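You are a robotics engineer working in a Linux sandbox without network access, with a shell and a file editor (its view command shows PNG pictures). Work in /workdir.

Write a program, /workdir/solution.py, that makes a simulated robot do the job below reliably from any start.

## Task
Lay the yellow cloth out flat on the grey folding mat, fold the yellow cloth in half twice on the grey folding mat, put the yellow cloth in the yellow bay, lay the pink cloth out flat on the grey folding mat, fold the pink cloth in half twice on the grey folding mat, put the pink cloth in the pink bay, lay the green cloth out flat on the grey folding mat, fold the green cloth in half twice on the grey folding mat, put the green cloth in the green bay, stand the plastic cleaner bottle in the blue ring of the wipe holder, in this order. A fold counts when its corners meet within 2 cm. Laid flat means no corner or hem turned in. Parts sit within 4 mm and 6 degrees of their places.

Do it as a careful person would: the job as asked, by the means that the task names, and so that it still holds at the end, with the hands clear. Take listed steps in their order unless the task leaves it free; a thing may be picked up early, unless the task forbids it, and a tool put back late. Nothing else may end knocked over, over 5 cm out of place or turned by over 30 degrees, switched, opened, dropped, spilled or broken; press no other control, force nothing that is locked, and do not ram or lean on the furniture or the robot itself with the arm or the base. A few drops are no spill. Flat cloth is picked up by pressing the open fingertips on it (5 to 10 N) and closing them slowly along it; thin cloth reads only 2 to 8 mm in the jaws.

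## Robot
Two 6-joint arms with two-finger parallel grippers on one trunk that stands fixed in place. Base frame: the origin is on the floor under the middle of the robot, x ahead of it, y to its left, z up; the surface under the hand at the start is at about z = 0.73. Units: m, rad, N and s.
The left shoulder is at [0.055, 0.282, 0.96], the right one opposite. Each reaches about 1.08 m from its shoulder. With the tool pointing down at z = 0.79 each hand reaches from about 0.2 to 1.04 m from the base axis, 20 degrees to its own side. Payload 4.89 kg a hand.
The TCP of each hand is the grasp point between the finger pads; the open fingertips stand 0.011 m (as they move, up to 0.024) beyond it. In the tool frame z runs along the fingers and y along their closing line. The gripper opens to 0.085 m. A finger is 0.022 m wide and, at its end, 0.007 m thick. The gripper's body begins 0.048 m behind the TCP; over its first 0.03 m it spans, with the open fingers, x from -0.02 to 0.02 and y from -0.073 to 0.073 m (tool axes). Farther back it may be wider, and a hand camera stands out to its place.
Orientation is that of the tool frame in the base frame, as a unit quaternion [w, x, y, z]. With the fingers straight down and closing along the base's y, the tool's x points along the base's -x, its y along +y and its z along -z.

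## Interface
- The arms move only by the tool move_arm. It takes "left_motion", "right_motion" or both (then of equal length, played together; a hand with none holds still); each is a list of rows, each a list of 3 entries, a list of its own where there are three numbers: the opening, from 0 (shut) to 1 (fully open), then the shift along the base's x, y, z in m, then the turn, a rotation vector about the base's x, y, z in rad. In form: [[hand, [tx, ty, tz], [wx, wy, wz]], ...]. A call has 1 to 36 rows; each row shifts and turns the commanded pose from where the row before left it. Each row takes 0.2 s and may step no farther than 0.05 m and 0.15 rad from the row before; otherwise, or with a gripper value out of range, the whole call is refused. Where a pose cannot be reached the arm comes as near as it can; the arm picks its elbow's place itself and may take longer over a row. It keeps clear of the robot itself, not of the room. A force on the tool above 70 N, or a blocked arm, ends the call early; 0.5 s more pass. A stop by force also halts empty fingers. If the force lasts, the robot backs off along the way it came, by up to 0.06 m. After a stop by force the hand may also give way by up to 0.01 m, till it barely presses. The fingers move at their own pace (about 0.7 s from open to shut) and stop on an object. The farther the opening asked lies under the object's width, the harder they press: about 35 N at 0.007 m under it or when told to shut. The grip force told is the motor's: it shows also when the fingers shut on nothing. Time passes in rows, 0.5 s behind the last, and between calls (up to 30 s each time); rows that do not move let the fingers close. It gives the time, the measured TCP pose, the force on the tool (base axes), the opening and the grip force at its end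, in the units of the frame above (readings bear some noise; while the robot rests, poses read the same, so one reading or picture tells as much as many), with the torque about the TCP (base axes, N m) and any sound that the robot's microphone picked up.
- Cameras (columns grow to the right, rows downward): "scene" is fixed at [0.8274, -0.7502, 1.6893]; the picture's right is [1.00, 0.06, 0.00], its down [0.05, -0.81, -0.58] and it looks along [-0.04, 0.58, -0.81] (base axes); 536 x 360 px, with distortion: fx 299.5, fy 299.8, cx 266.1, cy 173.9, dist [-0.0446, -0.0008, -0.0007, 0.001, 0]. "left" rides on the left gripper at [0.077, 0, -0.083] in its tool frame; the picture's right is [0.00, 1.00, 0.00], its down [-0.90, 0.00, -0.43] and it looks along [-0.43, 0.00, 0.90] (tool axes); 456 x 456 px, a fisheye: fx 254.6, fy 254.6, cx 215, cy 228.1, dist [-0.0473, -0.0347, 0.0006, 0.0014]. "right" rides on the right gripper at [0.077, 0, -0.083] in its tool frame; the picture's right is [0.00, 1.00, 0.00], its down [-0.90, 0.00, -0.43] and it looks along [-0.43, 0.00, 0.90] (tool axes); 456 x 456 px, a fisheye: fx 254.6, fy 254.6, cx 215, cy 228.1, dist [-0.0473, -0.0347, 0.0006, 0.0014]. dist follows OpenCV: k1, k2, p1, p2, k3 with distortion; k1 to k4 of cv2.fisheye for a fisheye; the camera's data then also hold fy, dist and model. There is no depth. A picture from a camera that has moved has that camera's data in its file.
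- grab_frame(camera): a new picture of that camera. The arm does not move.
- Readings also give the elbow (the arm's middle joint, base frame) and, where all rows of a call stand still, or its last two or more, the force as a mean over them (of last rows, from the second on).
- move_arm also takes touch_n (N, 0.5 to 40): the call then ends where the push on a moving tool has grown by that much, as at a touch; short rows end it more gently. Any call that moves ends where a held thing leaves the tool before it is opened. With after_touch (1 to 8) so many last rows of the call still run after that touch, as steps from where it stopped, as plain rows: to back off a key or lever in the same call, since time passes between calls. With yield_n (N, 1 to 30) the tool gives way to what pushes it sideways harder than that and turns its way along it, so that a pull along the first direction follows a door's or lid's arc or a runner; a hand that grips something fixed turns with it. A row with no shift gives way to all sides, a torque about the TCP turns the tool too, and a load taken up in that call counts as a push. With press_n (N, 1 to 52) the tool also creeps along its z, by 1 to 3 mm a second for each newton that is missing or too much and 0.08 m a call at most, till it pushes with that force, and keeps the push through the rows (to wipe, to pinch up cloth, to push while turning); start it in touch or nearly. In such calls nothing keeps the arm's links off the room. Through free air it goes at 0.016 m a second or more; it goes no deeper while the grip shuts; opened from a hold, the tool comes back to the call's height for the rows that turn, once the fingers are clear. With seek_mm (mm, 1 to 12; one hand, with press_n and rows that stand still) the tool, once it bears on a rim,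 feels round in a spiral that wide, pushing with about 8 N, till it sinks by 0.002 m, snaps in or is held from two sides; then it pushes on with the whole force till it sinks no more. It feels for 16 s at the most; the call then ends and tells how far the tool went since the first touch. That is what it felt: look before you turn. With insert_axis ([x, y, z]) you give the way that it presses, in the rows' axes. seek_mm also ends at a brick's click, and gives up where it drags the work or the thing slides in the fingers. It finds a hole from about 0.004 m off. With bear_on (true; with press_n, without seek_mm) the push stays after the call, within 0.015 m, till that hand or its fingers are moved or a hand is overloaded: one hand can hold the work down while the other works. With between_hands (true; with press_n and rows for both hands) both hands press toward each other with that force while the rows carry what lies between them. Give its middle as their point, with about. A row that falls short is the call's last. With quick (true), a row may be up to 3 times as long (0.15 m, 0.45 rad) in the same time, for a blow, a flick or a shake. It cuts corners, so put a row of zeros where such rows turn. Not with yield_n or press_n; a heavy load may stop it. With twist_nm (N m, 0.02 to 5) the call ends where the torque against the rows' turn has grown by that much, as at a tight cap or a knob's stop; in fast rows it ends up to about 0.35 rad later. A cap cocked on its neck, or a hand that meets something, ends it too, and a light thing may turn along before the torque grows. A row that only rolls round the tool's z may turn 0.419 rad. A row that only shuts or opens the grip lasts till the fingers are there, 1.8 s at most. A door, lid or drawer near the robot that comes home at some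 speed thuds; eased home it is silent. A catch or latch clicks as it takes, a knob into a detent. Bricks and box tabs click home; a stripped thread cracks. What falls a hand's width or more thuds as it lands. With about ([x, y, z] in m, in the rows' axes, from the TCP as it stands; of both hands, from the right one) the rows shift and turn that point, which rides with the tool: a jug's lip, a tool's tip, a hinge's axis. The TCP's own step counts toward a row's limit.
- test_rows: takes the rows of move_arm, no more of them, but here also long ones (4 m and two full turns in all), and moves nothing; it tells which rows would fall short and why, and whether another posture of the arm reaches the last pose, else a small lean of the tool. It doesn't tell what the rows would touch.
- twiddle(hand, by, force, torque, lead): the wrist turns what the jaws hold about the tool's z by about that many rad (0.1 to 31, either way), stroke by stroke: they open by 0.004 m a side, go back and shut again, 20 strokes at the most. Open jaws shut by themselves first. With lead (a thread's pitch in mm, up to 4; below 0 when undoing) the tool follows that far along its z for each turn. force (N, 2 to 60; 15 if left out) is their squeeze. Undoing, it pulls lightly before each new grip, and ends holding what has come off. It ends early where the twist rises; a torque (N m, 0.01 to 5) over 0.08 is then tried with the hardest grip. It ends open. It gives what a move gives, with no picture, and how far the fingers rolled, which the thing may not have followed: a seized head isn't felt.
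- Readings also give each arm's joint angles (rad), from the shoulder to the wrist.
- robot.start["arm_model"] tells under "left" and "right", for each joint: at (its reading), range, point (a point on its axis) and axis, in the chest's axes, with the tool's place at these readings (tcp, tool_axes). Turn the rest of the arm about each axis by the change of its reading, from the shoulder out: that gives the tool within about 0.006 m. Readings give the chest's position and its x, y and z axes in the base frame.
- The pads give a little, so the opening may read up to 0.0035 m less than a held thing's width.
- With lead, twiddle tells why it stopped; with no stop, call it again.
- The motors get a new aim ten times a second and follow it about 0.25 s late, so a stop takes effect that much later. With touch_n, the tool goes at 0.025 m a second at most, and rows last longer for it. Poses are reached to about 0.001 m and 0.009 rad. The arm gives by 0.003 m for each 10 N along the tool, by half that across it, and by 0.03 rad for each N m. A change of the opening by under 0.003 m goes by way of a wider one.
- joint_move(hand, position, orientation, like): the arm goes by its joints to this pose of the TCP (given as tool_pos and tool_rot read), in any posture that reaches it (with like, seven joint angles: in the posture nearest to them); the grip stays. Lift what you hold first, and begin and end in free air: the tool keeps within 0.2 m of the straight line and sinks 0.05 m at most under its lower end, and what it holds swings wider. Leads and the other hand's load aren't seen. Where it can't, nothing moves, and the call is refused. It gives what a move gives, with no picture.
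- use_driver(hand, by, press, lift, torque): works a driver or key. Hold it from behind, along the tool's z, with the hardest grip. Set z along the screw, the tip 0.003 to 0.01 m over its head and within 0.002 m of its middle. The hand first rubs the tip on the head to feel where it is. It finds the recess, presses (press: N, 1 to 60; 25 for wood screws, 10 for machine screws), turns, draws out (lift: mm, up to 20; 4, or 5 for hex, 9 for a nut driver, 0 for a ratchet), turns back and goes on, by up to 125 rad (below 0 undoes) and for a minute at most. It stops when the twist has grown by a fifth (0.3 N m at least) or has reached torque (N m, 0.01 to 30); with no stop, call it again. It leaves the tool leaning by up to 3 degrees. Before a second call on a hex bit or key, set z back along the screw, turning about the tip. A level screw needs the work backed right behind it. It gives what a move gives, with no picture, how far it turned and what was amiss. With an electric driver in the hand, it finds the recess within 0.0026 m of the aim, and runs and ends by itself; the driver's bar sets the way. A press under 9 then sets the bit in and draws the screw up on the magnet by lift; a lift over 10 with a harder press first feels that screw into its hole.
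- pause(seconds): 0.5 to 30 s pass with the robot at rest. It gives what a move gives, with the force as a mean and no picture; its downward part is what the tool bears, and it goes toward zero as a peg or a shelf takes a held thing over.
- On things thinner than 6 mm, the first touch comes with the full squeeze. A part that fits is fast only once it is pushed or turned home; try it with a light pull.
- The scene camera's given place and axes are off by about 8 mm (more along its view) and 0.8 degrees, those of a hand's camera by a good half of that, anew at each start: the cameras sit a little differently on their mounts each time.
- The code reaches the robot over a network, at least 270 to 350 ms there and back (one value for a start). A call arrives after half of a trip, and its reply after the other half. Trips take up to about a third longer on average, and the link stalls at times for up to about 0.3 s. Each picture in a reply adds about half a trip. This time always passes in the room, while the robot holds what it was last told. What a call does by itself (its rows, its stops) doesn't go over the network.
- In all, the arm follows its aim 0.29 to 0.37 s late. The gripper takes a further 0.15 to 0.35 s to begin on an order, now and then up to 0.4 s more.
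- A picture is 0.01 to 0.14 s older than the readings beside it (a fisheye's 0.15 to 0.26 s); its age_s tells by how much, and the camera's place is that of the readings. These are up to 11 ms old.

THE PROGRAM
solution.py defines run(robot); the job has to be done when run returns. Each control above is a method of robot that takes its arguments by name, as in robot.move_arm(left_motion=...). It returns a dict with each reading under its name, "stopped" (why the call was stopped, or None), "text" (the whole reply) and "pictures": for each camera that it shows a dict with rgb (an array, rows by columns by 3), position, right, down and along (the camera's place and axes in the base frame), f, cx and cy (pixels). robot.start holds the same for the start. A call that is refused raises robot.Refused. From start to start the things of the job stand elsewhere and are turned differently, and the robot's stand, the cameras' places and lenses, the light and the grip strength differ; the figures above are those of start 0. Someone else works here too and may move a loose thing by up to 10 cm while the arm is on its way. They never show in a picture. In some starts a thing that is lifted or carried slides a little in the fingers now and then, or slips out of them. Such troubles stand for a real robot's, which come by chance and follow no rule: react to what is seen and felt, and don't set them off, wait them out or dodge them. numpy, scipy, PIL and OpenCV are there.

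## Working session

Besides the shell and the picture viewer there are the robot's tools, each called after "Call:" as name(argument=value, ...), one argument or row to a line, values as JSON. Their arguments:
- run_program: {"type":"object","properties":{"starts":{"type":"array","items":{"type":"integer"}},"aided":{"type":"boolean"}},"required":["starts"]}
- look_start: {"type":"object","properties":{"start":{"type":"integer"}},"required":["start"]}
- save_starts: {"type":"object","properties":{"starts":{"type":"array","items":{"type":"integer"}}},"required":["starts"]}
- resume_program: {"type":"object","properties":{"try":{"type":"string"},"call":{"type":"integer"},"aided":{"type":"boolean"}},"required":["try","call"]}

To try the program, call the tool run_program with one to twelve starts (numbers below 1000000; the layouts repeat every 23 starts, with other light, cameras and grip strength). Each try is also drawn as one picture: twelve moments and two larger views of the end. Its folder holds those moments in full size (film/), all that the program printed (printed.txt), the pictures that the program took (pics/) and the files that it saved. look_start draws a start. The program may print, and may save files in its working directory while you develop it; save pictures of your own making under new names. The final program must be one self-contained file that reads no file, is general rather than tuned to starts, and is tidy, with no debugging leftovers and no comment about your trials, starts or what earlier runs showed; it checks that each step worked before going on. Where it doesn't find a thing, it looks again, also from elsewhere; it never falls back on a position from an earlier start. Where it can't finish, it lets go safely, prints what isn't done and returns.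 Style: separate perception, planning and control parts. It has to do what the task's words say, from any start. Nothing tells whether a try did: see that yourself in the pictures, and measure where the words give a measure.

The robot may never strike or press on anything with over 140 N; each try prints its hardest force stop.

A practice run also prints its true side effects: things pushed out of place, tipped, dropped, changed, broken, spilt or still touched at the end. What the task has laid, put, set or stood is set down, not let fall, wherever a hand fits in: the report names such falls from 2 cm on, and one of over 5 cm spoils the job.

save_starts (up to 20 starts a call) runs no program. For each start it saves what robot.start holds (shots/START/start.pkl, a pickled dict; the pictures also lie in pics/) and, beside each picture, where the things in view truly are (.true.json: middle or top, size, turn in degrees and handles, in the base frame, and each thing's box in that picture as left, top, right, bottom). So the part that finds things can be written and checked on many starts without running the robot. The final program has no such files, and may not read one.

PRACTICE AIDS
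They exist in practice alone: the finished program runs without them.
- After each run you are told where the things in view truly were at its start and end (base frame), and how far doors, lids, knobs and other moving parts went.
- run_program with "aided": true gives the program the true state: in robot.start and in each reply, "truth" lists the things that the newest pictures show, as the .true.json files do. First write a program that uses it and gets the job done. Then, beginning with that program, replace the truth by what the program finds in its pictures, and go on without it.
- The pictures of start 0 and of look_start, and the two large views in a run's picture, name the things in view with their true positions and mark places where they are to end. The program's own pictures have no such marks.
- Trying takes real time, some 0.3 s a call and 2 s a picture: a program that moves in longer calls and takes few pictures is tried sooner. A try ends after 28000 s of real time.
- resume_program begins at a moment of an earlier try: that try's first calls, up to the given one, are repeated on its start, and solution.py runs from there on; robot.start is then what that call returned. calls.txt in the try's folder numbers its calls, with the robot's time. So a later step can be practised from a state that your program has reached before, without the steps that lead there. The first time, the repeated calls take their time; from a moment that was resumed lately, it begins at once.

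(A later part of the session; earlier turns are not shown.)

```bash
cd /workdir; cat src/1_common.py; cat src/2_perception.py
```

```text
"""Flattens three cloths, folds each twice, puts each in its bay and stands the bottle in its ring.

Three parts follow the shared helpers: perception (pictures to things on the table), planning
(things to grips and paths) and control (paths to robot calls, with a check after each step).
"""
from contextlib import suppress
from dataclasses import dataclass, field, replace
from itertools import combinations, product

import cv2
import numpy as np
from scipy.optimize import least_squares
from scipy.spatial.transform import Rotation
import time, pickle  #DBG
LOGF = []  #DBG
def log(*a):  #DBG
    if not LOGF: LOGF.append(open('log.txt', 'w'))  #DBG
    print(*[np.round(x, 4).tolist() if isinstance(x, np.ndarray) else round(float(x), 4) if isinstance(x, (float, np.floating)) else x for x in a], file=LOGF[0], flush=True)  #DBG
OPT = {}  #DBG

HANDS = ("left", "right")
SIDE = {"left": 1.0, "right": -1.0}
OTHER = {"left": "right", "right": "left"}
CLOTHS = ("yellow", "pink", "green")
UP = np.array([0.0, 0.0, 1.0])

TABLE_Z = 0.73
TABLE_MIDDLE, TABLE_HALF = np.array([0.9, -0.07]), np.array([0.33, 0.6])     # the part that is searched
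MAT_Z = TABLE_Z + 0.003
HOLDER_FLOOR_Z = TABLE_Z + 0.005
HOLDER_WALL = 0.013         # its thickness
BAY_FRAME = 0.015
BOTTLE_WIDTH = 0.05
CAP_HEIGHT = 0.122          # of the cap's middle over the bottle's foot
CLOTH_SIDE = 0.256
CLOTH_THICKNESS = 0.0012


def norm(v):
    return np.linalg.norm(v, axis=-1)


def unit(v):
    v = np.asarray(v, float)
    return v / np.maximum(norm(v), 1e-12)[..., None]


def heading(angle):
    return np.array([np.cos(angle), np.sin(angle)])


def bearing(v):
    return np.arctan2(v[..., 1], v[..., 0])


def wrap(angle, period=2 * np.pi):
    return (angle + period / 2) % period - period / 2


def perp(v):
    return np.array([-v[1], v[0]])


def turned(v, angle):
    return np.cos(angle) * v + np.sin(angle) * perp(v)


def cross(a, b):
    return a[..., 0] * b[..., 1] - a[..., 1] * b[..., 0]


def at(xy, z):
    return np.array([xy[0], xy[1], z])


def bell(x, width):
    return np.exp(-(x / width) ** 2)


@dataclass
class Square:
    """A square lying level at height z."""
    centre: np.ndarray
    yaw: float
    side: float
    z: float

    def point(self, ahead, left=0.0):
        return self.centre + ahead * heading(self.yaw) + left * perp(heading(self.yaw))

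    def normals(self):
        return np.array([heading(self.yaw + k * np.pi / 2) for k in range(4)])

    def outside(self, xy):
        """How far points lie outside the square; below zero inside it."""
        return ((np.asarray(xy) - self.centre) @ self.normals().T).max(-1) - self.side / 2


# ======================================================================================
# Perception
# ======================================================================================

# Hue, its tolerance (degrees) and the least saturation of each colour.
COLOURS = {"yellow": (47, 17, 0.38), "pink": (338, 24, 0.2), "green": (138, 35, 0.24),
           "blue": (212, 22, 0.4), "orange": (14, 14, 0.55)}


class View:
    """One picture with its camera model; mount is the camera's shift and turn in its own axes."""

    def __init__(self, camera, picture, mount=np.zeros(6)):
        self.camera = camera
        self.rgb = np.asarray(picture["rgb"])
        self.fisheye = picture.get("model") == "fisheye"
        self.focal = np.array([picture["f"], picture.get("fy", picture["f"])])
        self.centre = np.array([picture["cx"], picture["cy"]])
        self.dist = np.array(picture.get("dist", np.zeros(5)), float)
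        self.given_place = np.array(picture["position"], float)
        self.given_axes = Rotation.from_matrix([picture["right"], picture["down"], picture["along"]]).as_matrix()
        self.correct(mount)

    def correct(self, mount):
        self.place = self.given_place + mount[:3] @ self.given_axes
        self.axes = Rotation.from_rotvec(mount[3:]).as_matrix().T @ self.given_axes

    def project(self, points):
        x, y, z = np.moveaxis((np.asarray(points, float) - self.place) @ self.axes.T, -1, 0)
        k = self.dist
        if self.fisheye:
            r = np.maximum(np.hypot(x, y), 1e-9)
            angle = np.arctan2(r, z)
            t = np.minimum(angle, 1.25) ** 2
            scale = angle * (1 + t * (k[0] + t * (k[1] + t * (k[2] + t * k[3])))) / r
            u, v = x * scale, y * scale
        else:
            x, y = x / np.maximum(z, 1e-3), y / np.maximum(z, 1e-3)
            t = np.minimum(x * x + y * y, 2.5)
            scale = 1 + t * (k[0] + t * (k[1] + t * k[4]))
            u = x * scale + 2 * k[2] * x * y + k[3] * (t + 2 * x * x)
            v = y * scale + k[2] * (t + 2 * y * y) + 2 * k[3] * x * y
        return np.stack([u, v], -1) * self.focal + self.centre

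    def rays(self, pixels):
        pixels = np.asarray(pixels, float).reshape(-1, 1, 2)
        matrix = np.array([[self.focal[0], 0, self.centre[0]], [0, self.focal[1], self.centre[1]], [0, 0, 1]])
        undistort = cv2.fisheye.undistortPoints if self.fisheye else cv2.undistortPoints
        flat = undistort(pixels, matrix, self.dist)[:, 0]
        return unit(np.c_[flat, np.ones(len(flat))] @ self.axes)

    def on_plane(self, pixels, z):
        rays = self.rays(pixels)
        return (self.place + rays * ((z - self.place[2]) / rays[:, 2])[:, None])[:, :2]


class Grid:
    """A top view of part of the table: rows run along -x, columns along -y."""

    def __init__(self, centre, half, step):
        half = np.broadcast_to(half, 2)
        self.step = step
        self.corner = np.asarray(centre[:2], float) + half
        self.shape = tuple(int(round(2 * h / step)) for h in half)

    def xy(self, pixels):
        return self.corner - np.asarray(pixels, float)[..., ::-1] * self.step

    def pixels(self, xy):
        return ((self.corner - np.asarray(xy, float)) / self.step)[..., ::-1]

    def warp(self, view, z, cell=8):
        """The picture as it would look from above if all that it shows lay at height z."""
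        rows, cols = (n // cell + 3 for n in self.shape)
        xy = self.xy(np.moveaxis(np.indices((rows, cols))[::-1], 0, -1) * cell - (cell + 1) / 2)
        coarse = view.project(np.dstack([xy, np.full((rows, cols), z)])).astype(np.float32)
        fine = cv2.resize(coarse, None, fx=cell, fy=cell)[cell:cell + self.shape[0], cell:cell + self.shape[1]]
        return cv2.remap(view.rgb, np.ascontiguousarray(fine), None, cv2.INTER_LINEAR).astype(np.float32)

    def fill(self, mask, square, value, margin=0.0):
        reach = square.side / 2 + margin
        corners = [square.point(a * reach, b * reach) for a, b in ((1, 1), (1, -1), (-1, -1), (-1, 1))]
        cv2.fillPoly(mask, [np.round(self.pixels(corners)).astype(np.int32)], value)


def sample(image, pixels):
    return cv2.remap(image, np.asarray(pixels, np.float32), None, cv2.INTER_LINEAR)


def balanced(image):
    """The picture with the colour cast of its greys taken out, scaled to 0..1."""
    few = image[::5, ::5].reshape(-1, 3).astype(np.float32)
    grey = few[(few.min(1) > 40) & (few.max(1) < 245) & (np.ptp(few, axis=1) < 0.2 * few.max(1))]
    gain = 1 / np.median(grey / grey.mean(1, keepdims=True), axis=0) if len(grey) > 50 else np.ones(3)
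    return (image * (gain / 255).astype(np.float32)).astype(np.float32)


def colour_mask(image, colour):
    """Where a balanced picture has this colour; a blurred border is cut halfway."""
    hue, tolerance, saturation = COLOURS[colour]
    h, s, v = cv2.split(cv2.cvtColor(cv2.GaussianBlur(image, (0, 0), 0.8), cv2.COLOR_RGB2HSV))
    loose = (np.abs(wrap(h - hue, 360)) < tolerance) & (v > 0.07)
    core = loose & (s > saturation)
    if core.sum() < 20:
        return core.astype(np.uint8)
    chroma = s * v
    mask = loose & ((chroma > 0.5 * np.median(chroma[core])) | (s > 0.8 * np.median(s[core])))
    return mask.astype(np.uint8) & cv2.dilate(core.astype(np.uint8), np.ones((5, 5)))


def blobs(mask):
    """The outer contours of a mask, the largest first."""
    return sorted(cv2.findContours(mask, cv2.RETR_EXTERNAL, cv2.CHAIN_APPROX_NONE)[0],
                  key=cv2.contourArea, reverse=True)


def area_of(polygon):
    return cross(polygon, np.roll(polygon, -1, 0)).sum() / 2


def outline_of(mask, grid):
    """The border of the largest blob: smoothed, counterclockwise, a point each millimetre."""
    found = blobs(mask)
    if not found or cv2.contourArea(found[0]) * grid.step ** 2 < 0.002:
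        return None
    points = grid.xy(found[0][:, 0])
    points = sum(w * np.roll(points, k, 0) for k, w in zip(range(-2, 3), (1, 2, 3, 2, 1))) / 9
    points = points if area_of(points) > 0 else points[::-1]
    closed = np.vstack([points, points[:1]])
    run = np.r_[0, np.cumsum(norm(np.diff(closed, axis=0)))]
    even = np.linspace(0, run[-1], int(run[-1] / 0.001), endpoint=False)
    points = np.c_[np.interp(even, run, closed[:, 0]), np.interp(even, run, closed[:, 1])]
    along = unit(np.roll(points, -2, 0) - np.roll(points, 2, 0))
    return points + 0.5 * grid.step * np.c_[along[:, 1], -along[:, 0]]


def fit_line(points):
    """A point on the line through the points, and its direction from the first toward the last."""
    x, y, px, py = cv2.fitLine((points * 1000).astype(np.float32), cv2.DIST_HUBER, 1.0, 0.01, 0.01).ravel()
    direction = np.array([x, y], float)
    return np.array([px, py], float) / 1000, direction * (1 if direction @ (points[-1] - points[0]) > 0 else -1)


def meet(line, other):
    (p, d), (q, e) = line, other
    return p + d * cross(q - p, e) / (cross(d, e) or 1e-9)


def triangulate(places, rays):
    """The point nearest to all the rays, and its greatest distance from one of them."""
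    across = [np.eye(3) - np.outer(ray, ray) for ray in rays]
    point = np.linalg.lstsq(sum(across), sum(m @ p for m, p in zip(across, places)), rcond=None)[0]
    return point, max(norm(m @ (point - p)) for m, p in zip(across, places))


# ---------------------------------------------------------------- the mat and the cameras

def find_mat(view):
    """The large plain light square on the table, roughly."""
    grid = Grid(TABLE_MIDDLE, TABLE_HALF, 0.003)
    top = cv2.GaussianBlur(grid.warp(view, TABLE_Z), (0, 0), 0.8)
    grey = top.mean(2)
    plain = np.ptp(top, axis=2) < 0.22 * grey
    best, best_fill = None, 0.85
    for level in range(70, 220, 15):
        mask = cv2.morphologyEx((plain & (grey > level)).astype(np.uint8), cv2.MORPH_OPEN, np.ones((9, 9)))
        for contour in blobs(mask):
            box = grid.xy(cv2.boxPoints(cv2.minAreaRect(contour)))
            sides = norm(box[1:3] - box[:2])
            fill = cv2.contourArea(contour) * grid.step ** 2 / max(sides.max(), 1e-3) ** 2
            if 1.05 * CLOTH_SIDE < sides.min() and sides.max() < 1.8 * CLOTH_SIDE and fill > best_fill:
                best = Square(box.mean(0), wrap(bearing(box[1] - box[0]), np.pi / 2), sides.mean(), MAT_Z)
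                best_fill = fill
    return best


def mat_edge_pixels(view, mat, span):
    """Pixels where the light mat meets the dark table, and the number of the side that each lies on."""
    grey = view.rgb.astype(np.float32).mean(2)
    chroma = np.ptp(view.rgb, axis=2).astype(np.float32)
    across = np.arange(-span, span, 0.0005)
    pixels, sides = [], []
    for side, normal in enumerate(mat.normals()):
        feet = mat.centre + mat.side * (normal / 2 + np.outer(np.linspace(-0.46, 0.46, 24), perp(normal)))
        xy = feet[:, None] + across[:, None] * normal
        scan = view.project(np.dstack([xy, np.full(xy.shape[:2], mat.z)]))
        level, tint = sample(grey, scan), sample(chroma, scan)
        drop = -cv2.Sobel(cv2.GaussianBlur(level, (13, 1), 2.0), cv2.CV_32F, 1, 0, ksize=1)
        for i, j in enumerate(drop.argmax(1)):
            if not 9 <= j < len(across) - 9:
                continue
            inner, outer = level[i, j - 9], level[i, j + 9]
            if 0.25 * inner < outer < 0.75 * inner and tint[i, j - 9:j + 9].max() < 0.22 * inner:
                before, peak, after = drop[i, j - 1:j + 2]
                shift = 0.5 * (before - after) / min(before - 2 * peak + after, -1e-6)
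                pixels.append(scan[i, j] + shift * (scan[i, j + 1] - scan[i, j]))
                sides.append(side)
    return np.reshape(pixels, (-1, 2)), np.array(sides, int)


def calibrate(views, mat):
    """Fits the mat (at its known height) and the hand cameras' mounts to the mat's edges in the views."""
    guess = np.r_[mat.centre, mat.yaw, mat.side, np.zeros(12)]
    doubt = np.r_[np.ones(4), ([0.004] * 3 + [0.007] * 3) * 2]

    def apply(x):
        mounts = {"left": x[4:10], "right": x[10:]}
        for view in views:
            view.correct(mounts[view.camera])
        return Square(x[:2], x[2], x[3], mat.z), mounts

    def misfit(x, edges):
        square = apply(x)[0]
        parts = [(x - guess) / doubt]
        for view, (pixels, sides) in zip(views, edges):
            if len(sides):
                out = ((view.on_plane(pixels, mat.z) - square.centre) * square.normals()[sides]).sum(1)
                parts.append((out - square.side / 2) / 0.001)
        return np.concatenate(parts)

    x = guess
    for span in (0.024, 0.009):
        square = apply(x)[0]
        edges = [mat_edge_pixels(view, square, span) for view in views]
        x = least_squares(misfit, x, args=(edges,), loss="cauchy", f_scale=100 * span, x_scale=0.003, max_nfev=15).x
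    return apply(x)


def find_brink(views, mat):
    """How far the table reaches in front of the mat's middle: there its tint gives way to the floor's."""
    out = mat.side / 2 + np.arange(0.006, 0.12, 0.001)
    xy = np.array([[mat.point(-ahead, left) for ahead in out] for left in np.linspace(-0.4, 0.4, 30) * mat.side])
    change = np.zeros(len(out) - 8)
    for view in views:
        colour = sample(view.rgb.astype(np.float32), view.project(np.dstack([xy, np.full(xy.shape[:2], TABLE_Z)])))
        seen, warmth = colour.min(2) > 15, np.log((colour[..., 0] + 1) / (colour[..., 2] + 1))
        change += np.median(np.where(seen[:, 8:] & seen[:, :-8], warmth[:, 8:] - warmth[:, :-8], 0), axis=0)
    return out[4 + np.convolve(np.abs(change), np.ones(7), "same").argmax()]


# ---------------------------------------------------------------- cloth

@dataclass
class Tip:
    """A point where a cloth's outline turns sharply outward."""
    xy: np.ndarray
    legs: np.ndarray        # the directions in which the outline leaves it
    angle: float            # between the legs
    straight: float         # how far both legs run straight
    height: float = 0.0     # above the surface

    @property
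    def outward(self):
        return -unit(self.legs.sum(0))

    @property
    def cornerness(self):
        """0..1: how much it looks like a real corner of the cloth lying flat."""
        square = bell(self.angle - np.pi / 2, 0.3)
        return square * min(self.straight / 0.04, 1) * (0.3 + 0.7 * bell(max(self.height, 0), 0.012))
< truncated lines 359-401 >
... + b.angle + angle) / 3,
                            (a.straight + b.straight) / 2, point[2] - z))
    return tips


@dataclass
class Quad:
    """Four straight sides fitted to an outline."""
    corners: np.ndarray     # counterclockwise
    gaps: np.ndarray        # from each corner to the outline
    stray: float            # the outline's greatest distance from the sides

    @property
    def centre(self):
        return self.corners.mean(0)

    @property
    def sides(self):
        return norm(np.roll(self.corners, -1, 0) - self.corners)

    @property
    def middles(self):
        return (np.roll(self.corners, -1, 0) + self.corners) / 2

    @property
    def normals(self):
        along = unit(np.roll(self.corners, -1, 0) - self.corners)
        return np.c_[along[:, 1], -along[:, 0]]

    @property
    def skew(self):
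        return np.abs((self.normals * np.roll(self.normals, 1, 0)).sum(1)).max()


def fit_quad(outline):
    box = cv2.boxPoints(cv2.minAreaRect((outline * 1000).astype(np.float32))).astype(float) / 1000
    quad = Quad(box if area_of(box) > 0 else box[::-1], np.zeros(4), 0.0)
    for _ in range(2):
        lines = []
        nearest = (outline @ quad.normals.T - (quad.middles * quad.normals).sum(1)).argmax(1)
        for k in range(4):
            along = (outline - quad.middles[k]) @ perp(quad.normals[k])
            points = outline[(nearest == k) & (np.abs(along) < 0.42 * quad.sides[k])]
            lines.append(fit_line(points) if len(points) > 20 else (quad.middles[k], perp(quad.normals[k])))
        quad.corners = np.array([meet(lines[k - 1], lines[k]) for k in range(4)])
    quad.gaps = norm(outline[:, None] - quad.corners).min(0)
    quad.stray = np.abs((outline @ quad.normals.T - (quad.middles * quad.normals).sum(1)).max(1)).max()
    return quad


@dataclass
class Cloth:
    """A cloth as seen from above."""
    outline: np.ndarray
    tips: list
    shade: np.ndarray       # the shadow beside each point of the outline: hardly any where a hem lies flat
    others: np.ndarray      # points of the other cloths nearby

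    def __post_init__(self):
        self.area = area_of(self.outline)
        moments = cv2.moments((self.outline * 1000).astype(np.float32))
        self.centre = np.array([moments["m10"], moments["m01"]]) / moments["m00"] / 1000
        self.quad = fit_quad(self.outline)
        for corner in self.hem_crossings():
            if not any(tip.cornerness > 0.6 and norm(tip.xy - corner.xy) < 0.012 for tip in self.tips):
                self.tips = [tip for tip in self.tips if norm(tip.xy - corner.xy) > 0.035] + [corner]

    def hem_crossings(self):
        """The points where two long straight hems would meet squarely, though the corner itself may be ragged."""
        corners = self.quad.corners
        for k, corner in enumerate(corners):
            legs = unit(corners[[k - 1, k - 3]] - corner)
            probes = corner + np.linspace(0.04, 0.13, 8)[:, None, None] * legs
            stray = norm(probes[..., None, :] - self.outline).min(-1).max()
            if self.quad.gaps[k] < 0.022 and stray < 0.006 and abs(legs[0] @ legs[1]) < 0.28:
                yield Tip(corner, legs, np.arccos(legs[0] @ legs[1]), 0.03)

    def index(self, xy):
        return int(norm(self.outline - xy).argmin())

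    def is_blunt(self, corner):
        """Whether the outline stays too far from this corner, and turns too gently there, for its tip to lie out."""
        turn = outline_turns(self.outline, 11).take(self.index(corner) + np.arange(-20, 21), mode="wrap").max()
        return turn < min(0.6 + 45 * norm(self.border_point(corner) - corner), 0.95)

    def border_point(self, xy):
        return self.outline[self.index(xy)]

    def border(self, a, b):
        """The numbers of the outline's points from a to b, the shorter way round."""
        first, count = self.index(a), len(self.outline)
        span = (self.index(b) - first + count // 2) % count - count // 2
        return (first + np.arange(0, span + np.sign(span + 0.5), np.sign(span + 0.5)).astype(int)) % count

    def run(self, tip, way):
        """The outline from a tip on (way: 1 or -1), as far as it goes without a bend."""
        points = self.outline[(self.index(tip.xy) + way * np.arange(int(1000 * CLOTH_SIDE))) % len(self.outline)]
        course = bearing(points[14:] - points[:-14])[3:]
        bends = np.abs(wrap(course - course[6])) > 0.33
        return points[:10 + np.argmax(np.r_[bends, True])]

    def room(self, xy):
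        """How far a point is from the other cloths."""
        return norm(self.others - xy).min() if len(self.others) else 1.0


def edge_shade(views, outline, z):
    """How much darker the surface is right beside each point of an outline than a little farther out."""
    along = unit(np.roll(outline, -4, 0) - np.roll(outline, 4, 0))
    out = np.c_[along[:, 1], -along[:, 0]]
    xy = outline[:, None] + np.arange(0.001, 0.018, 0.001)[:, None] * out[:, None]
    shades, facing = [], []
    for view in views:
        level = sample(view.rgb.max(2).astype(np.float32), view.project(np.dstack([xy, np.full(xy.shape[:2], z)])))
        level = cv2.GaussianBlur(level, (1, 13), 0, sigmaY=3)
        shades.append(1 - level[:, :6].min(1) / np.maximum(level[:, 11:].mean(1), 1))
        facing.append(((view.place[:2] - outline) * out).sum(1))
    return np.clip(np.where(facing[0] > facing[1], *shades), 0, 0.4)


def cloth_mask(top, colour, grid, bay):
    """Where a top view has this colour, less the narrow frame of the bay that has it too."""
    mask = cv2.morphologyEx(colour_mask(top, colour), cv2.MORPH_CLOSE, np.ones((3, 3)))
    away = np.ones(grid.shape, np.uint8)
    grid.fill(away, bay, 0, HOLDER_WALL)
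    if (mask > away).any():
        width = int(1.7 * BAY_FRAME / grid.step) | 1
        away |= cv2.morphologyEx(mask, cv2.MORPH_OPEN, np.ones((width, width)))
    return mask & away


def find_cloth(views, colour, grid, z, bays):
    """The cloth of this colour in two views."""
    tops = [balanced(grid.warp(view, z + CLOTH_THICKNESS)) for view in views]
    masks = [cloth_mask(top, colour, grid, bays[colour]) for top in tops]
    both = outline_of(masks[0] & masks[1], grid)
    if both is None:
        return None
    tips = pair_tips(views, [find_tips(outline_of(mask, grid)) for mask in masks], z + CLOTH_THICKNESS)
    for tip in find_tips(both):
        if all(norm(tip.xy - known.xy) > 0.015 for known in tips):
            tips.append(replace(tip, straight=0.5 * tip.straight, height=0.01))
    others = np.zeros((0, 2))
    for other in set(CLOTHS) - {colour}:
        mask = colour_mask(np.ascontiguousarray(tops[0][::4, ::4]), other)
        points = grid.xy(4 * np.argwhere(cv2.morphologyEx(mask, cv2.MORPH_OPEN, np.ones((3, 3))))[:, ::-1])
        others = np.vstack([others, points[bays[other].outside(points) > HOLDER_WALL]])
    return Cloth(both, tips, edge_shade(views, both, z), others)


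def spot_cloth(views, colour, bay):
    """The middle of the largest patch of this colour on the table in any of the views."""
    grid = Grid(TABLE_MIDDLE, TABLE_HALF, 0.004)
    patches = []
    for view in views:
        mask = cloth_mask(balanced(grid.warp(view, TABLE_Z + 0.01)), colour, grid, bay)
        patches += blobs(cv2.morphologyEx(mask, cv2.MORPH_OPEN, np.ones((5, 5))))[:1]
    patch = max(patches, key=cv2.contourArea, default=None)
    if patch is None or cv2.contourArea(patch) * grid.step ** 2 < 0.003:
        return None
    return grid.xy(patch[:, 0].mean(0))


def cover_behind(view, colour, xy):
    """The share of a whole cloth that lies on the table behind this point of its front edge."""
    grid = Grid(xy + [CLOTH_SIDE / 2, 0], np.array([0.5, 0.72]) * CLOTH_SIDE, 0.002)
    return colour_mask(balanced(grid.warp(view, MAT_Z)), colour).sum() * (grid.step / CLOTH_SIDE) ** 2


def is_flat(cloth):
    """Whether all four hems lie out straight at their full length."""
    quad = cloth.quad
    return (quad.sides.min() > CLOTH_SIDE - 0.012 and quad.sides.max() < 1.1 * CLOTH_SIDE and quad.skew < 0.08
            and quad.gaps.max() < 0.008 and quad.stray < 0.009 and not any(map(cloth.is_blunt, quad.corners)))


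def find_flaw(cloth):
    """Where an outline falls most short of the whole square: by how much, at which point, and the normals there."""
    def square(x):
        return Square(x[:2], x[2], CLOTH_SIDE, MAT_Z)

    guess = [*cloth.quad.centre, bearing(cloth.quad.normals[0])]
    whole = square(least_squares(lambda x: square(x).outside(cloth.outline[::8]), guess, loss="cauchy", f_scale=0.0015).x)
    flaws = []
    for normal, share in product(whole.normals(), (*np.linspace(-0.7, 0.7, 9), 1.0)):
        xy = whole.centre + CLOTH_SIDE / 2 * (normal + share * perp(normal))
        depth = norm(cloth.outline - xy).min()
        if share == 1:
            flaws.append((max(depth, 0.011 * cloth.is_blunt(xy)), xy, [normal, perp(normal)]))
        else:
            flaws.append((depth, xy, [normal]))
    return max(flaws, key=lambda flaw: flaw[0])


def is_halved(cloth):
    """Whether the outline is that of the cloth folded once, with its layers on each other."""
    quad = cloth.quad
    excess = np.roll(quad.sides, -quad.sides.argmin()) - CLOTH_SIDE / np.array([2, 1, 2, 1])
    return (np.abs(excess).max() < 0.014 and excess[::2].max() < 0.0095 and quad.skew < 0.15
            and quad.gaps.max() < 0.014 and quad.stray < 0.011)


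def is_quartered(cloth, crease, loose):
    """Whether the outline is that of the cloth folded twice, with its layers on each other.

    The last crease lies toward crease and the corners toward loose; across from them it may be round.
    """
    quad = cloth.quad
    depth, width = (np.ptp(cloth.outline @ normal) - CLOTH_SIDE / 2
                    for normal in np.roll(quad.normals, -np.argmax(quad.normals @ crease), 0)[:2])
    gaps = np.delete(quad.gaps, np.argmin(quad.corners @ loose))
    log('QUART', depth, width, gaps, cloth.area / (CLOTH_SIDE / 2) ** 2, quad.skew)  #DBG
    return (-0.008 < depth < 0.014 and -0.008 < width < 0.017 and gaps.max() < 0.014 and quad.skew < 0.21
            and cloth.area > 0.9 * (CLOTH_SIDE / 2) ** 2)


def is_stowed(views, colour, bay):
    """Whether a folded cloth covers the middle of its bay and keeps within the walls."""
    grid = Grid(bay.centre, bay.side / 2 + 0.04, 0.001)
    masks = [colour_mask(balanced(grid.warp(view, bay.z + 0.004)), colour) for view in views]
    middle, within = np.zeros((2, *grid.shape), np.uint8)
    grid.fill(middle, bay, 1, -BAY_FRAME - 0.003)
    grid.fill(within, bay, 1, 0.004)
    covered, beyond = (masks[0] & masks[1] & middle).sum(), ((masks[0] & masks[1]) > within).sum()
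    log('STOWED', covered * grid.step ** 2 / (CLOTH_SIDE / 2) ** 2, beyond * grid.step ** 2)  #DBG
    return covered * grid.step ** 2 > 0.86 * (CLOTH_SIDE / 2) ** 2 and beyond * grid.step ** 2 < 0.0002


# ---------------------------------------------------------------- the holder and the bottle

def find_bay(view, colour):
    """The square that a frame of this colour marks on the holder's floor."""
    grid = Grid(TABLE_MIDDLE, TABLE_HALF, 0.0015)
    mask = colour_mask(balanced(grid.warp(view, HOLDER_FLOOR_Z)), colour)
    count, labels, boxes, _ = cv2.connectedComponentsWithStats(1 - mask, connectivity=4)
    for label in range(1, count):
        if 0.008 < boxes[label, cv2.CC_STAT_AREA] * grid.step ** 2 < 0.04:
            outline = outline_of((labels == label).astype(np.uint8), grid)
            quad = fit_quad(outline)
            if np.ptp(quad.sides) < 0.012 and quad.skew < 0.1 and quad.stray < 0.008:
                yaw = np.angle(np.exp(4j * bearing(quad.normals)).sum()) / 4
                return Square(quad.centre, yaw, quad.sides.mean() + 2 * BAY_FRAME, HOLDER_FLOOR_Z)
    return None


def coloured_blobs(view, colour):
    mask = colour_mask(balanced(view.rgb), colour)
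    return [contour for contour in blobs(mask) if cv2.contourArea(contour) > 12]


@dataclass
class Ring:
    centre: np.ndarray
    radius: float           # outside
    top: float


def find_ring(views, near):
    """Fits an upright cylinder to the blue patch near a point, as all the views show it."""
    borders = []
    for view in views:
        for contour in coloured_blobs(view, "blue"):
            pixels = contour[:, 0].astype(float)
            xy = view.on_plane(pixels, HOLDER_FLOOR_Z + 0.02)
            if 0.002 < abs(area_of(xy)) < 0.012 and norm(xy.mean(0) - near) < 0.3:
                borders.append((view, pixels + 0.5 * unit(pixels - pixels.mean(0)), xy.mean(0)))
                break
    if not borders:
        return None
    feet = np.vstack([view.on_plane(pixels, HOLDER_FLOOR_Z) for view, pixels, _ in borders])
    slopes = np.vstack([view.on_plane(pixels, HOLDER_FLOOR_Z + 1) for view, pixels, _ in borders]) - feet

    def misfit(x):
        rise = np.clip(((x[:2] - feet) * slopes).sum(1) / (slopes ** 2).sum(1), 0, x[3])
        return norm(feet + rise[:, None] * slopes - x[:2]) - x[2]

    fit = least_squares(misfit, [*borders[0][2], 0.035, 0.03], loss="soft_l1", f_scale=0.001)
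    return Ring(fit.x[:2], fit.x[2], HOLDER_FLOOR_Z + fit.x[3]) if np.median(np.abs(fit.fun)) < 0.003 else None


def cap_sights(view):
    """The ray to each orange patch, and the angle that the patch spans."""
    for contour in coloured_blobs(view, "orange")[:8]:
        moments = cv2.moments(contour)
        middle = np.array([moments["m10"], moments["m01"]]) / moments["m00"]
        yield view.rays(middle)[0], np.sqrt(moments["m00"] + len(contour) / 2) / view.focal[0]


def shows_cap(view, cap):
    """Whether the bottle's cap is still at this point."""
    distance = norm(cap - view.place)
    log('SHOWS', [(round(norm(view.place + distance * ray - cap), 4), round(width * distance, 4)) for ray, width in cap_sights(view)])  #DBG
    return any(norm(view.place + distance * ray - cap) < 0.01 and 0.018 < width * distance < 0.034
               for ray, width in cap_sights(view))


def find_cap(views):
    """The middle of the bottle's orange cap, from the two views that place it best."""
    sights = [(view, *sight) for view in views for sight in cap_sights(view)]
    best, least = None, np.inf
    for pair in combinations(sights, 2):
        (a, ray_a, _), (b, ray_b, _) = pair
        parallax = norm(np.cross(ray_a, ray_b))
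        if a is b or parallax < 0.2:
            continue
        point, miss = triangulate([a.place, b.place], [ray_a, ray_b])
        widths = [width * (point - view.place) @ ray for view, ray, width in pair]
        on_table = (np.abs(point[:2] - TABLE_MIDDLE) < TABLE_HALF).all() and -0.01 < point[2] - TABLE_Z < 0.22
        if on_table and miss < 0.015 and 0.016 < min(widths) and max(widths) < 0.04:
            doubt = (miss + 0.004 * sum(norm(point - view.place) for view in (a, b))) / parallax
            if doubt < least:
                best, least = point, doubt
    return best
```

```bash
cd /workdir; sed -n 255,305p src/2_perception.py; sed -n 1,380p src/3_planning.py
```

```text
    @property
    def cornerness(self):
        """0..1: how much it looks like a real corner of the cloth lying flat."""
        square = bell(self.angle - np.pi / 2, 0.3)
        return square * min(self.straight / 0.04, 1) * (0.3 + 0.7 * bell(max(self.height, 0), 0.012))


def outline_turns(outline, span):
    """The angle between the chords that reach so many points back and ahead from each point."""
    return wrap(bearing(np.roll(outline, -span, 0) - outline) - bearing(outline - np.roll(outline, span, 0)))


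def find_tips(outline):
    turn = outline_turns(outline, 10)
    peaks = (turn > 0.5) & (turn >= np.max([np.roll(turn, k) for k in range(-9, 10)], axis=0))
    tips = []
    for i in np.flatnonzero(peaks):
        lines, straight = [], []
        for way in (1, -1):
            leg = outline[(i + way * np.arange(4, 70)) % len(outline)]
            point, direction = fit_line(leg[:19])
            strays = np.abs(cross(leg - point, direction)) > 0.001 + 0.08 * norm(leg - leg[0])
            lines.append((point, direction))
            straight.append(0.001 * (4 + np.argmax(np.r_[strays, True])))
        legs = np.array([direction for _, direction in lines])
        apex = meet(*lines)
        sharp = norm(apex - outline[i]) < 0.0045
        tips.append(Tip(apex if sharp else outline[i], legs, np.arccos(np.clip(legs[0] @ legs[1], -1, 1)),
                        min(straight) * (1 if sharp else 0.4)))
    return tips


def pair_tips(views, tip_sets, z):
    """The tips that both views show, placed in space."""
    matches = []
    for (i, a), (j, b) in product(*map(enumerate, tip_sets)):
        if norm(a.xy - b.xy) < 0.04 and a.outward @ b.outward > 0.6:
            rays = [unit(at(tip.xy, z) - view.place) for tip, view in zip((a, b), views)]
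            point, miss = triangulate([view.place for view in views], rays)
            if miss < 0.003 and -0.007 < point[2] - z < 0.05:
                matches.append((miss + 0.1 * abs(point[2] - z), i, j, point))
    tips, used = [], set()
    for _, i, j, point in sorted(matches, key=lambda match: match[0]):
        if not used & {(0, i), (1, j)}:
            used |= {(0, i), (1, j)}
            a, b = tip_sets[0][i], tip_sets[1][j]
            angle = max(a.angle, b.angle, key=lambda value: abs(value - np.pi / 2))
            tips.append(Tip(point[:2], unit(a.legs + b.legs), (a.angle + b.angle + angle) / 3,
                            (a.straight + b.straight) / 2, point[2] - z))
    return tips


# ======================================================================================
# Planning
# ======================================================================================

OPEN = 0.085
PRESS_FORCE = 9.0           # of the fingertips on the cloth, to pinch or to slide it
PARTING_FORCE = 5.0         # to draw a pleat flat
STROKE_FORCE = 3.5          # to smooth it
PINCH_GAP = 0.038           # fingers that start closer together often slide over the cloth
SHOULDER = {hand: np.array([0.06, 0.42 * SIDE[hand], 0.96]) for hand in HANDS}
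UPPER_ARM, FOREARM, WRIST_OFFSET, WRIST_LINK, TOOL_LENGTH = 0.425, 0.392, 0.134, 0.1, 0.242
YAW_RANGE = 2.6             # how far a hand may be turned from its arm's heading
SHELF = np.array([0.775, 0.5])      # the arms stay out of the room beyond this x and y
BOTTLE_GRIP = 0.078         # how far over its foot the bottle is held
LEVEL = np.zeros(2)

# Balls that cover a hand with its camera: x, y, z in the tool frame, and the radius.
HAND_BALLS = np.array([[0, 0.018, 0, 0.02], [0, -0.018, 0, 0.02], [0, 0.048, -0.055, 0.025],
                       [0, -0.048, -0.055, 0.025], [0, 0, -0.1, 0.048], [0, 0, -0.16, 0.048],
                       [0.072, 0, -0.1, 0.038], [-0.04, 0, -0.125, 0.038], [0, 0, -0.26, 0.062]])


def tip_length(gap):
    """How far the fingertips stand beyond the TCP."""
    return 0.024 - 0.013 * (gap / OPEN) ** 2.5


def lean_matrix(lean):
    return cv2.Rodrigues(np.array([lean[1], -lean[0], 0.0]))[0]


@dataclass
class Pose:
    """A hand pointing down, turned by yaw, its fingers then swung toward lean by |lean| rad.

    The fingers close across heading(yaw); the camera sits behind them, seen along that heading.
    """
    pos: np.ndarray
    yaw: float
    gap: float
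    lean: np.ndarray

    @classmethod
    def measured(cls, position, quaternion, gap, near_yaw):
        axes = Rotation.from_quat(np.roll(quaternion, -1)).as_matrix()
        lean = unit(axes[:2, 2]) * np.arccos(np.clip(-axes[2, 2], -1, 1))
        yaw = bearing(-lean_matrix(lean).T @ axes[:, 0])
        return cls(np.array(position, float), near_yaw + wrap(yaw - near_yaw), gap, lean)

    @property
    def axes(self):
        c, s = heading(self.yaw)
        return lean_matrix(self.lean) @ np.array([[-c, -s, 0], [-s, c, 0], [0, 0, -1]])

    @property
    def axis(self):
        return -lean_matrix(self.lean)[:, 2]

    @property
    def tip(self):
        return self.pos + tip_length(self.gap) * self.axis

    def moved(self, shift=0.0, gap=None):
        return replace(self, pos=self.pos + shift, gap=self.gap if gap is None else gap)

    def toward(self, goal, share):
        return Pose(self.pos + share * (goal.pos - self.pos), self.yaw + share * (goal.yaw - self.yaw),
                    goal.gap, self.lean + share * (goal.lean - self.lean))


def finger_dip(pose):
    """How far the lowest corner of a leaning hand's fingertips lies under their middle."""
    return 0.011 * abs(pose.axes[2, 0]) + (pose.gap / 2 + 0.007) * abs(pose.axes[2, 1])


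def arm_heading(hand, point):
    out = point[:2] - SHOULDER[hand][:2]
    return bearing(out) + SIDE[hand] * np.arcsin(WRIST_OFFSET / max(norm(out), 0.14))


def wrist_points(hand, pose):
    """The three wrist joints, from the hand back to the forearm."""
    axis = pose.axis
    flange = pose.pos - TOOL_LENGTH * axis
    x, y = perp(heading(arm_heading(hand, flange)))
    middle = flange - WRIST_LINK * unit([-axis[2] * y, axis[2] * x, axis[0] * y - axis[1] * x])
    return flange, middle, middle + SIDE[hand] * WRIST_OFFSET * np.array([x, y, 0])


def spare_reach(hand, pose):
    return UPPER_ARM + FOREARM - norm(wrist_points(hand, pose)[2] - SHOULDER[hand])


def arm_balls(hand, pose):
    """Balls that cover a hand, its wrist and its forearm."""
    flange, middle, wrist = wrist_points(hand, pose)
    span, back = norm(SHOULDER[hand] - wrist), unit(SHOULDER[hand] - wrist)
    cosine = min((FOREARM ** 2 + span ** 2 - UPPER_ARM ** 2) / (2 * FOREARM * span), 1)
    forearm = cosine * back + np.sqrt(1 - cosine ** 2) * unit(UP - back[2] * back)
    links = [flange, middle, (middle + wrist) / 2, wrist] + [wrist + s * forearm for s in (0.08, 0.16, 0.24)]
    return (np.vstack([pose.pos + HAND_BALLS[:, :3] @ pose.axes.T, links]),
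            np.r_[HAND_BALLS[:, 3], np.full(len(links), 0.062)])


def reaching(hand, tip, yaw, gap, lean=LEVEL, way=None, spare=0.012):
    """The pose with the fingertips at tip, leaned further (toward way) as far as the reach needs."""
    way = heading(arm_heading(hand, tip)) if way is None else way
    for extra in np.arange(0, 1.0, 0.03):
        pose = Pose(tip, yaw, gap, lean + extra * way)
        pose = pose.moved(-tip_length(gap) * pose.axis)
        if spare_reach(hand, pose) >= spare:
            break
    return pose


def awkwardness(poses):
    """How far the hands are turned from where their cameras point away from each other."""
    return sum(abs(pose.yaw + 0.6 * SIDE[hand]) for hand, pose in poses.items())


def steps(poses, stages, stride=0.045):
    """Both hands' poses, row by row, through the stages; a stage maps hands to their next poses."""
    for stage in stages:
        goal = {**poses, **stage}
        count = int(np.ceil(max(max(norm(goal[h].pos - poses[h].pos) / stride, 1,
                                    (abs(goal[h].yaw - poses[h].yaw) + norm(goal[h].lean - poses[h].lean)) / 0.145)
                                for h in HANDS)))
        for i in range(1, count + 1):
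            yield {hand: poses[hand].toward(goal[hand], i / count) for hand in HANDS}
        poses = goal


def lay_track(hang, brush, last=0.003):
    """The fingertips' distance from their end and their height while they lay hanging cloth down.

    The track starts flat enough for the surface to brush the hem backward.
    """
    return [(hang + brush, hang + 0.02), (hang + brush - 0.07, hang - 0.03), (0.025, last + 0.017), (0.0, last)]


@dataclass
class Grip:
    """A pinch. Its directions are those at pick-up; they turn with the hand."""
    xy: np.ndarray          # where the fingertips come down, midway between them
    ridge: np.ndarray       # along the pleat that they raise
    facing: np.ndarray      # what has to point forward when the cloth is laid
    inward: np.ndarray      # the step to a second try
    gap: float = PINCH_GAP
    parting: list = ()              # the shifts and openings that draw the pleat flat on letting go
    lean: np.ndarray = field(default_factory=LEVEL.copy)
    drift: np.ndarray = None        # the hand's shift while the fingers shut
    peel: np.ndarray = None         # to take two loose layers, the top one is slid this far and back
    least: float = 0.0013           # the opening reads at least this much when all the layers are held
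    firm: bool = False              # whether no layer may creep in the fingers


@dataclass
class Handling:
    """One go at a cloth. Approach, lift and lay are lists of stages."""
    grips: dict
    approach: list
    lift: list
    lay: list
    parting: list           # step by step, each hand with its shift and opening as it lets go
    way: np.ndarray         # in which the cloth is laid
    stretch: float = 0.0    # how far two hands may part to pull the cloth taut before they lay it


@dataclass
class Slide:
    """Both hands press on the cloth and one or both slide along the table, which leaves no pleat."""
    grips: dict
    approach: list
    goal: dict
    force: float
    after: "Progress"


@dataclass
class Progress:
    """What is known of a cloth beyond what the pictures show."""
    folds: int = None               # as last seen; None while it is neither flat nor neatly folded
    crease: np.ndarray = None       # the side on which the last fold has left its crease
    loose: np.ndarray = None        # the diagonal toward the four corners, once it is folded twice
    held: list = field(default_factory=list)        # the points by which it was last laid
    missed: list = field(default_factory=list)      # where pinches have failed since
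    stroked: list = field(default_factory=list)     # where it has been smoothed since
    towed: bool = False

    def laid(self, way):
        """The same for the twice folded cloth with its crease turned toward way."""
        return replace(self, crease=way, loose=turned(self.loose, bearing(way) - bearing(self.crease)))

    def after(self, handling, held):
        """What is known once a handling has left the cloth with these points."""
        if self.folds == 2:
            return self.laid(handling.way)
        hem = [xy for xy, grip in zip(held, handling.grips.values()) if grip.peel is not None]
        loose = unit(hem[0] - np.mean(held, axis=0)) - handling.way if hem else None
        return Progress(self.folds, handling.way, loose, held)


class Planner:
    """Finds poses and paths that the arms can reach without meeting each other, the bottle or the shelf."""

    def __init__(self):
        self.mat = None
        self.brink = None
        self.bays = {}
        self.cap = None
        self.random = np.random.default_rng(0)

    # ------------------------------------------------------------ free motion

    def clear(self, poses):
        balls = {hand: arm_balls(hand, pose) for hand, pose in poses.items()}
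        for hand, (points, radii) in balls.items():
            pose = poses[hand]
            if spare_reach(hand, pose) < 0.002 or abs(pose.yaw - arm_heading(hand, pose.pos)) > YAW_RANGE:
                return False
            if (norm(np.maximum(SHELF - points[:, :2], 0)) < radii + 0.005).any():
                return False
            if self.cap is not None:
                over = np.maximum(points[:, 2] - self.cap[2], 0)
                if (np.hypot(norm(points[:, :2] - self.cap[:2]), over) < radii + 0.035).any():
                    return False
        if len(balls) < 2:
            return True
        (a, a_radii), (b, b_radii) = balls.values()
        return (norm(a[:, None] - b) - a_radii[:, None] - b_radii).min() > 0.012

    def passable(self, poses, stages):
        return all(self.clear(row) for row in list(steps(poses, stages))[:0:-2])

    def park(self, hand):
        return reaching(hand, np.array([0.6, 0.42 * SIDE[hand] - 0.04, TABLE_Z + 0.27]), 0.0, OPEN)

    def route(self, poses, goal):
        """Stages through free air to the goal, or None."""
        parked = {hand: self.park(hand) for hand in HANDS}
        for via in ([], *([{hand: pose}] for hand, pose in goal.items()), [parked]):
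            if self.passable(poses, via + [{**poses, **goal}]):
                return via + [{**poses, **goal}]
        return None

    def lookout(self, hand, xy, yaw=0.0, height=0.235):
        """A pose over a spot, drawn back toward the robot as far as it takes to be clear."""
        for back in np.arange(0, 0.3, 0.03):
            pose = reaching(hand, at(xy, TABLE_Z + height) - [back, 0, 0], yaw, OPEN)
            if self.clear({hand: pose}):
                break
        return pose

    def watch(self):
        """Both hands over the mat, where their cameras see all of it."""
        return {hand: self.lookout(hand, self.mat.centre + [0.01, 0.11 * SIDE[hand]]) for hand in HANDS}

    def calibration_poses(self):
        return [{hand: self.lookout(hand, self.mat.centre + [-0.06, apart * SIDE[hand]], yaw * SIDE[hand], height)
                 for hand in HANDS} for apart, yaw, height in ((0.16, 0.9, 0.26), (0.13, -0.9, 0.19))]

    def viewpoints(self, xy, hand=None):
        """A hand and two goals from which its camera sees a spot, with the other hand away."""
        hand = hand or ("left" if xy[1] > self.mat.centre[1] else "right")
        middle = np.clip(xy, [0.6, -0.6], [0.92, SHELF[1] - 0.2])
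        return hand, [{hand: self.lookout(hand, middle + [0, side * SIDE[hand]]), OTHER[hand]: self.park(OTHER[hand])}
                      for side in (0.07, -0.07)]

    # ------------------------------------------------------------ pinching and laying

    def inland(self, xy):
        """How far points lie from the table's front edge."""
        return (xy - self.mat.centre) @ heading(self.mat.yaw) + self.brink

    def off_holder(self, xy):
        """How far points lie outside the nearest bay; below zero in one."""
        return np.min([bay.outside(xy) for bay in self.bays.values()], axis=0)

    def floor(self, grip):
        """The height of the surface under a grip, or None where a finger would meet a wall or miss the table."""
        reach = grip.gap / 2 + 0.007
        points = np.array([grip.xy + a * 0.011 * grip.ridge + b * reach * perp(grip.ridge)
                           for a in (-1, 1) for b in np.linspace(-1, 1, 5)])
        outside = self.off_holder(points)
        if outside.min() > HOLDER_WALL + 0.004 and self.inland(points).min() > 0:
            return self.mat.z
        return HOLDER_FLOOR_Z if outside.max() < -0.003 else None

    def pinch_poses(self, hand, grip):
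        """The poses just over the cloth in which a hand can make this grip."""
        ahead, z = arm_heading(hand, grip.xy), self.floor(grip)
        for yaw in ahead + wrap(bearing(grip.ridge) + np.array([0, np.pi]) - ahead) if z else ():
            way = heading(ahead + wrap(yaw - ahead, np.pi))
            pose = reaching(hand, at(grip.xy, z + 0.003), yaw, grip.gap, grip.lean, way, spare=0.006)
            if norm(pose.lean - grip.lean) < 0.45 and self.clear({hand: pose}):
                yield pose.moved(finger_dip(pose) * UP)

    def choices(self, grips):
        """All the ways to pose the hands for these grips, the easiest first."""
        poses = product(*(self.pinch_poses(*item) for item in grips.items()))
        return sorted((dict(zip(grips, choice)) for choice in poses), key=awkwardness)

    def approach(self, poses, pinches):
        over = {hand: reaching(hand, pose.tip + 0.07 * UP, pose.yaw, pose.gap, pose.lean) for hand, pose in pinches.items()}
        stages = self.route(poses, {**{hand: self.park(hand) for hand in HANDS}, **over})
        return stages and stages + [{hand: pose.moved(0.01 * UP) for hand, pose in pinches.items()}, pinches]

    def carry(self, poses, grips, end, way, track, z=None, tilt=0.0, stretch=0.0):
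        """The go that lifts the cloth at these grips and lays it toward way along a track, or None.

        The point midway between the hands ends at end, and the hands then lean ahead by tilt.
        """
        z = self.mat.z if z is None else z
        middle = np.mean([grip.xy for grip in grips.values()], axis=0)
        over_holder = self.off_holder([middle, end]).min() < 0
        facing = sum(grip.facing for grip in grips.values())
        if len(grips) == 2:
            normal = perp(grips["left"].xy - middle)
            facing = normal * np.sign(normal @ facing)
        turn = wrap(bearing(way) - bearing(facing))
        spins = {hand: turn + wrap(bearing(way) - bearing(grip.facing) - turn) for hand, grip in grips.items()}

        def held(pinches, point, share=1.0, lean=LEVEL):
            stage = {}
            for hand, grip in grips.items():
                pose = reaching(hand, point + at(turned(grip.xy - middle, share * turn), 0),
                                pinches[hand].yaw + share * spins[hand], 0.0, turned(grip.lean, share * turn) + lean)
                stage[hand] = pose.moved(finger_dip(pose) * UP)
            return stage

        for pinches in self.choices(grips):
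            points = [at(end - back * way, z + height) for back, height in track]
            lay = [held(pinches, point, lean=-way * tilt * (1 - back / track[0][0])) for point, (back, _) in zip(points, track)]
            if not (self.clear(pinches) and all(self.clear(stage) for stage in lay)):
                continue
            raised = at(middle, points[0][2] if over_holder else min(z + 0.13, points[0][2]))
            shares = (0.0, 0.35, 0.7) if abs(turn) > 0.4 else (0.0,)
            lift = [held(pinches, raised + share * (points[0] - raised), share) for share in shares] + lay[:1]
            approach = self.approach(poses, pinches)
            if approach and self.passable(approach[-3], approach[-2:] + lift + lay[1:]):
                parting = zip(*([(hand, turned(shift, spins[hand]), gap) for shift, gap in grip.parting]
                                for hand, grip in grips.items()))
                return Handling(grips, approach, lift, lay[1:], list(parting), way, stretch)
        return None

    def slide(self, poses, grips, goals, turn, force, after):
        """The go that presses the fingertips on the cloth at these grips and slides them to the goals, or None."""
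        for presses in self.choices(grips):
            goal = {hand: reaching(hand, at(xy, presses[hand].tip[2]), presses[hand].yaw + turn, presses[hand].gap, spare=0.006)
                    for hand, xy in goals.items()}
            approach = self.clear(presses) and self.clear({**presses, **goal}) and self.approach(poses, presses)
            if approach:
                return Slide(grips, approach, goal, force, after)
        return None

    # ------------------------------------------------------------ laying flat

    def lanes(self):
        """The end and the direction of each line along which a cloth can be drawn out over the mat."""
        for slant, side in product((0.65, -0.65, 0.0), (1, -1)):
            way = side * heading(self.mat.yaw + np.pi / 2 + slant)
            middle = self.mat.point(-0.025, 0.005) if slant else self.mat.point(-0.05, 0.06)
            yield middle + 0.155 * way, way

    def trail(self, poses, grip, cloth):
        """One hand lifts the cloth and draws it out in a line, so that its corners show."""
        def cost(hand, end, way):
            crowded = min(cloth.room(end - back * way) for back in (0, 0.1, 0.2, 0.3, 0.36)) < 0.07
            far = max(norm(xy - SHOULDER[hand][:2]) for xy in (grip.xy, end, end - 0.37 * way))
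            return abs(wrap(bearing(way) - bearing(grip.facing))) / 2 + 5 * norm(end - 0.37 * way - grip.xy) + 5 * crowded + 8 * far

        for hand, (end, way) in sorted(product(HANDS, self.lanes()), key=lambda choice: cost(choice[0], *choice[1])):
            found = self.carry(poses, {hand: grip}, end, way, lay_track(0.32, 0.05, 0.01))
            if found:
                return found
        return None

    def spread(self, poses, option):
```

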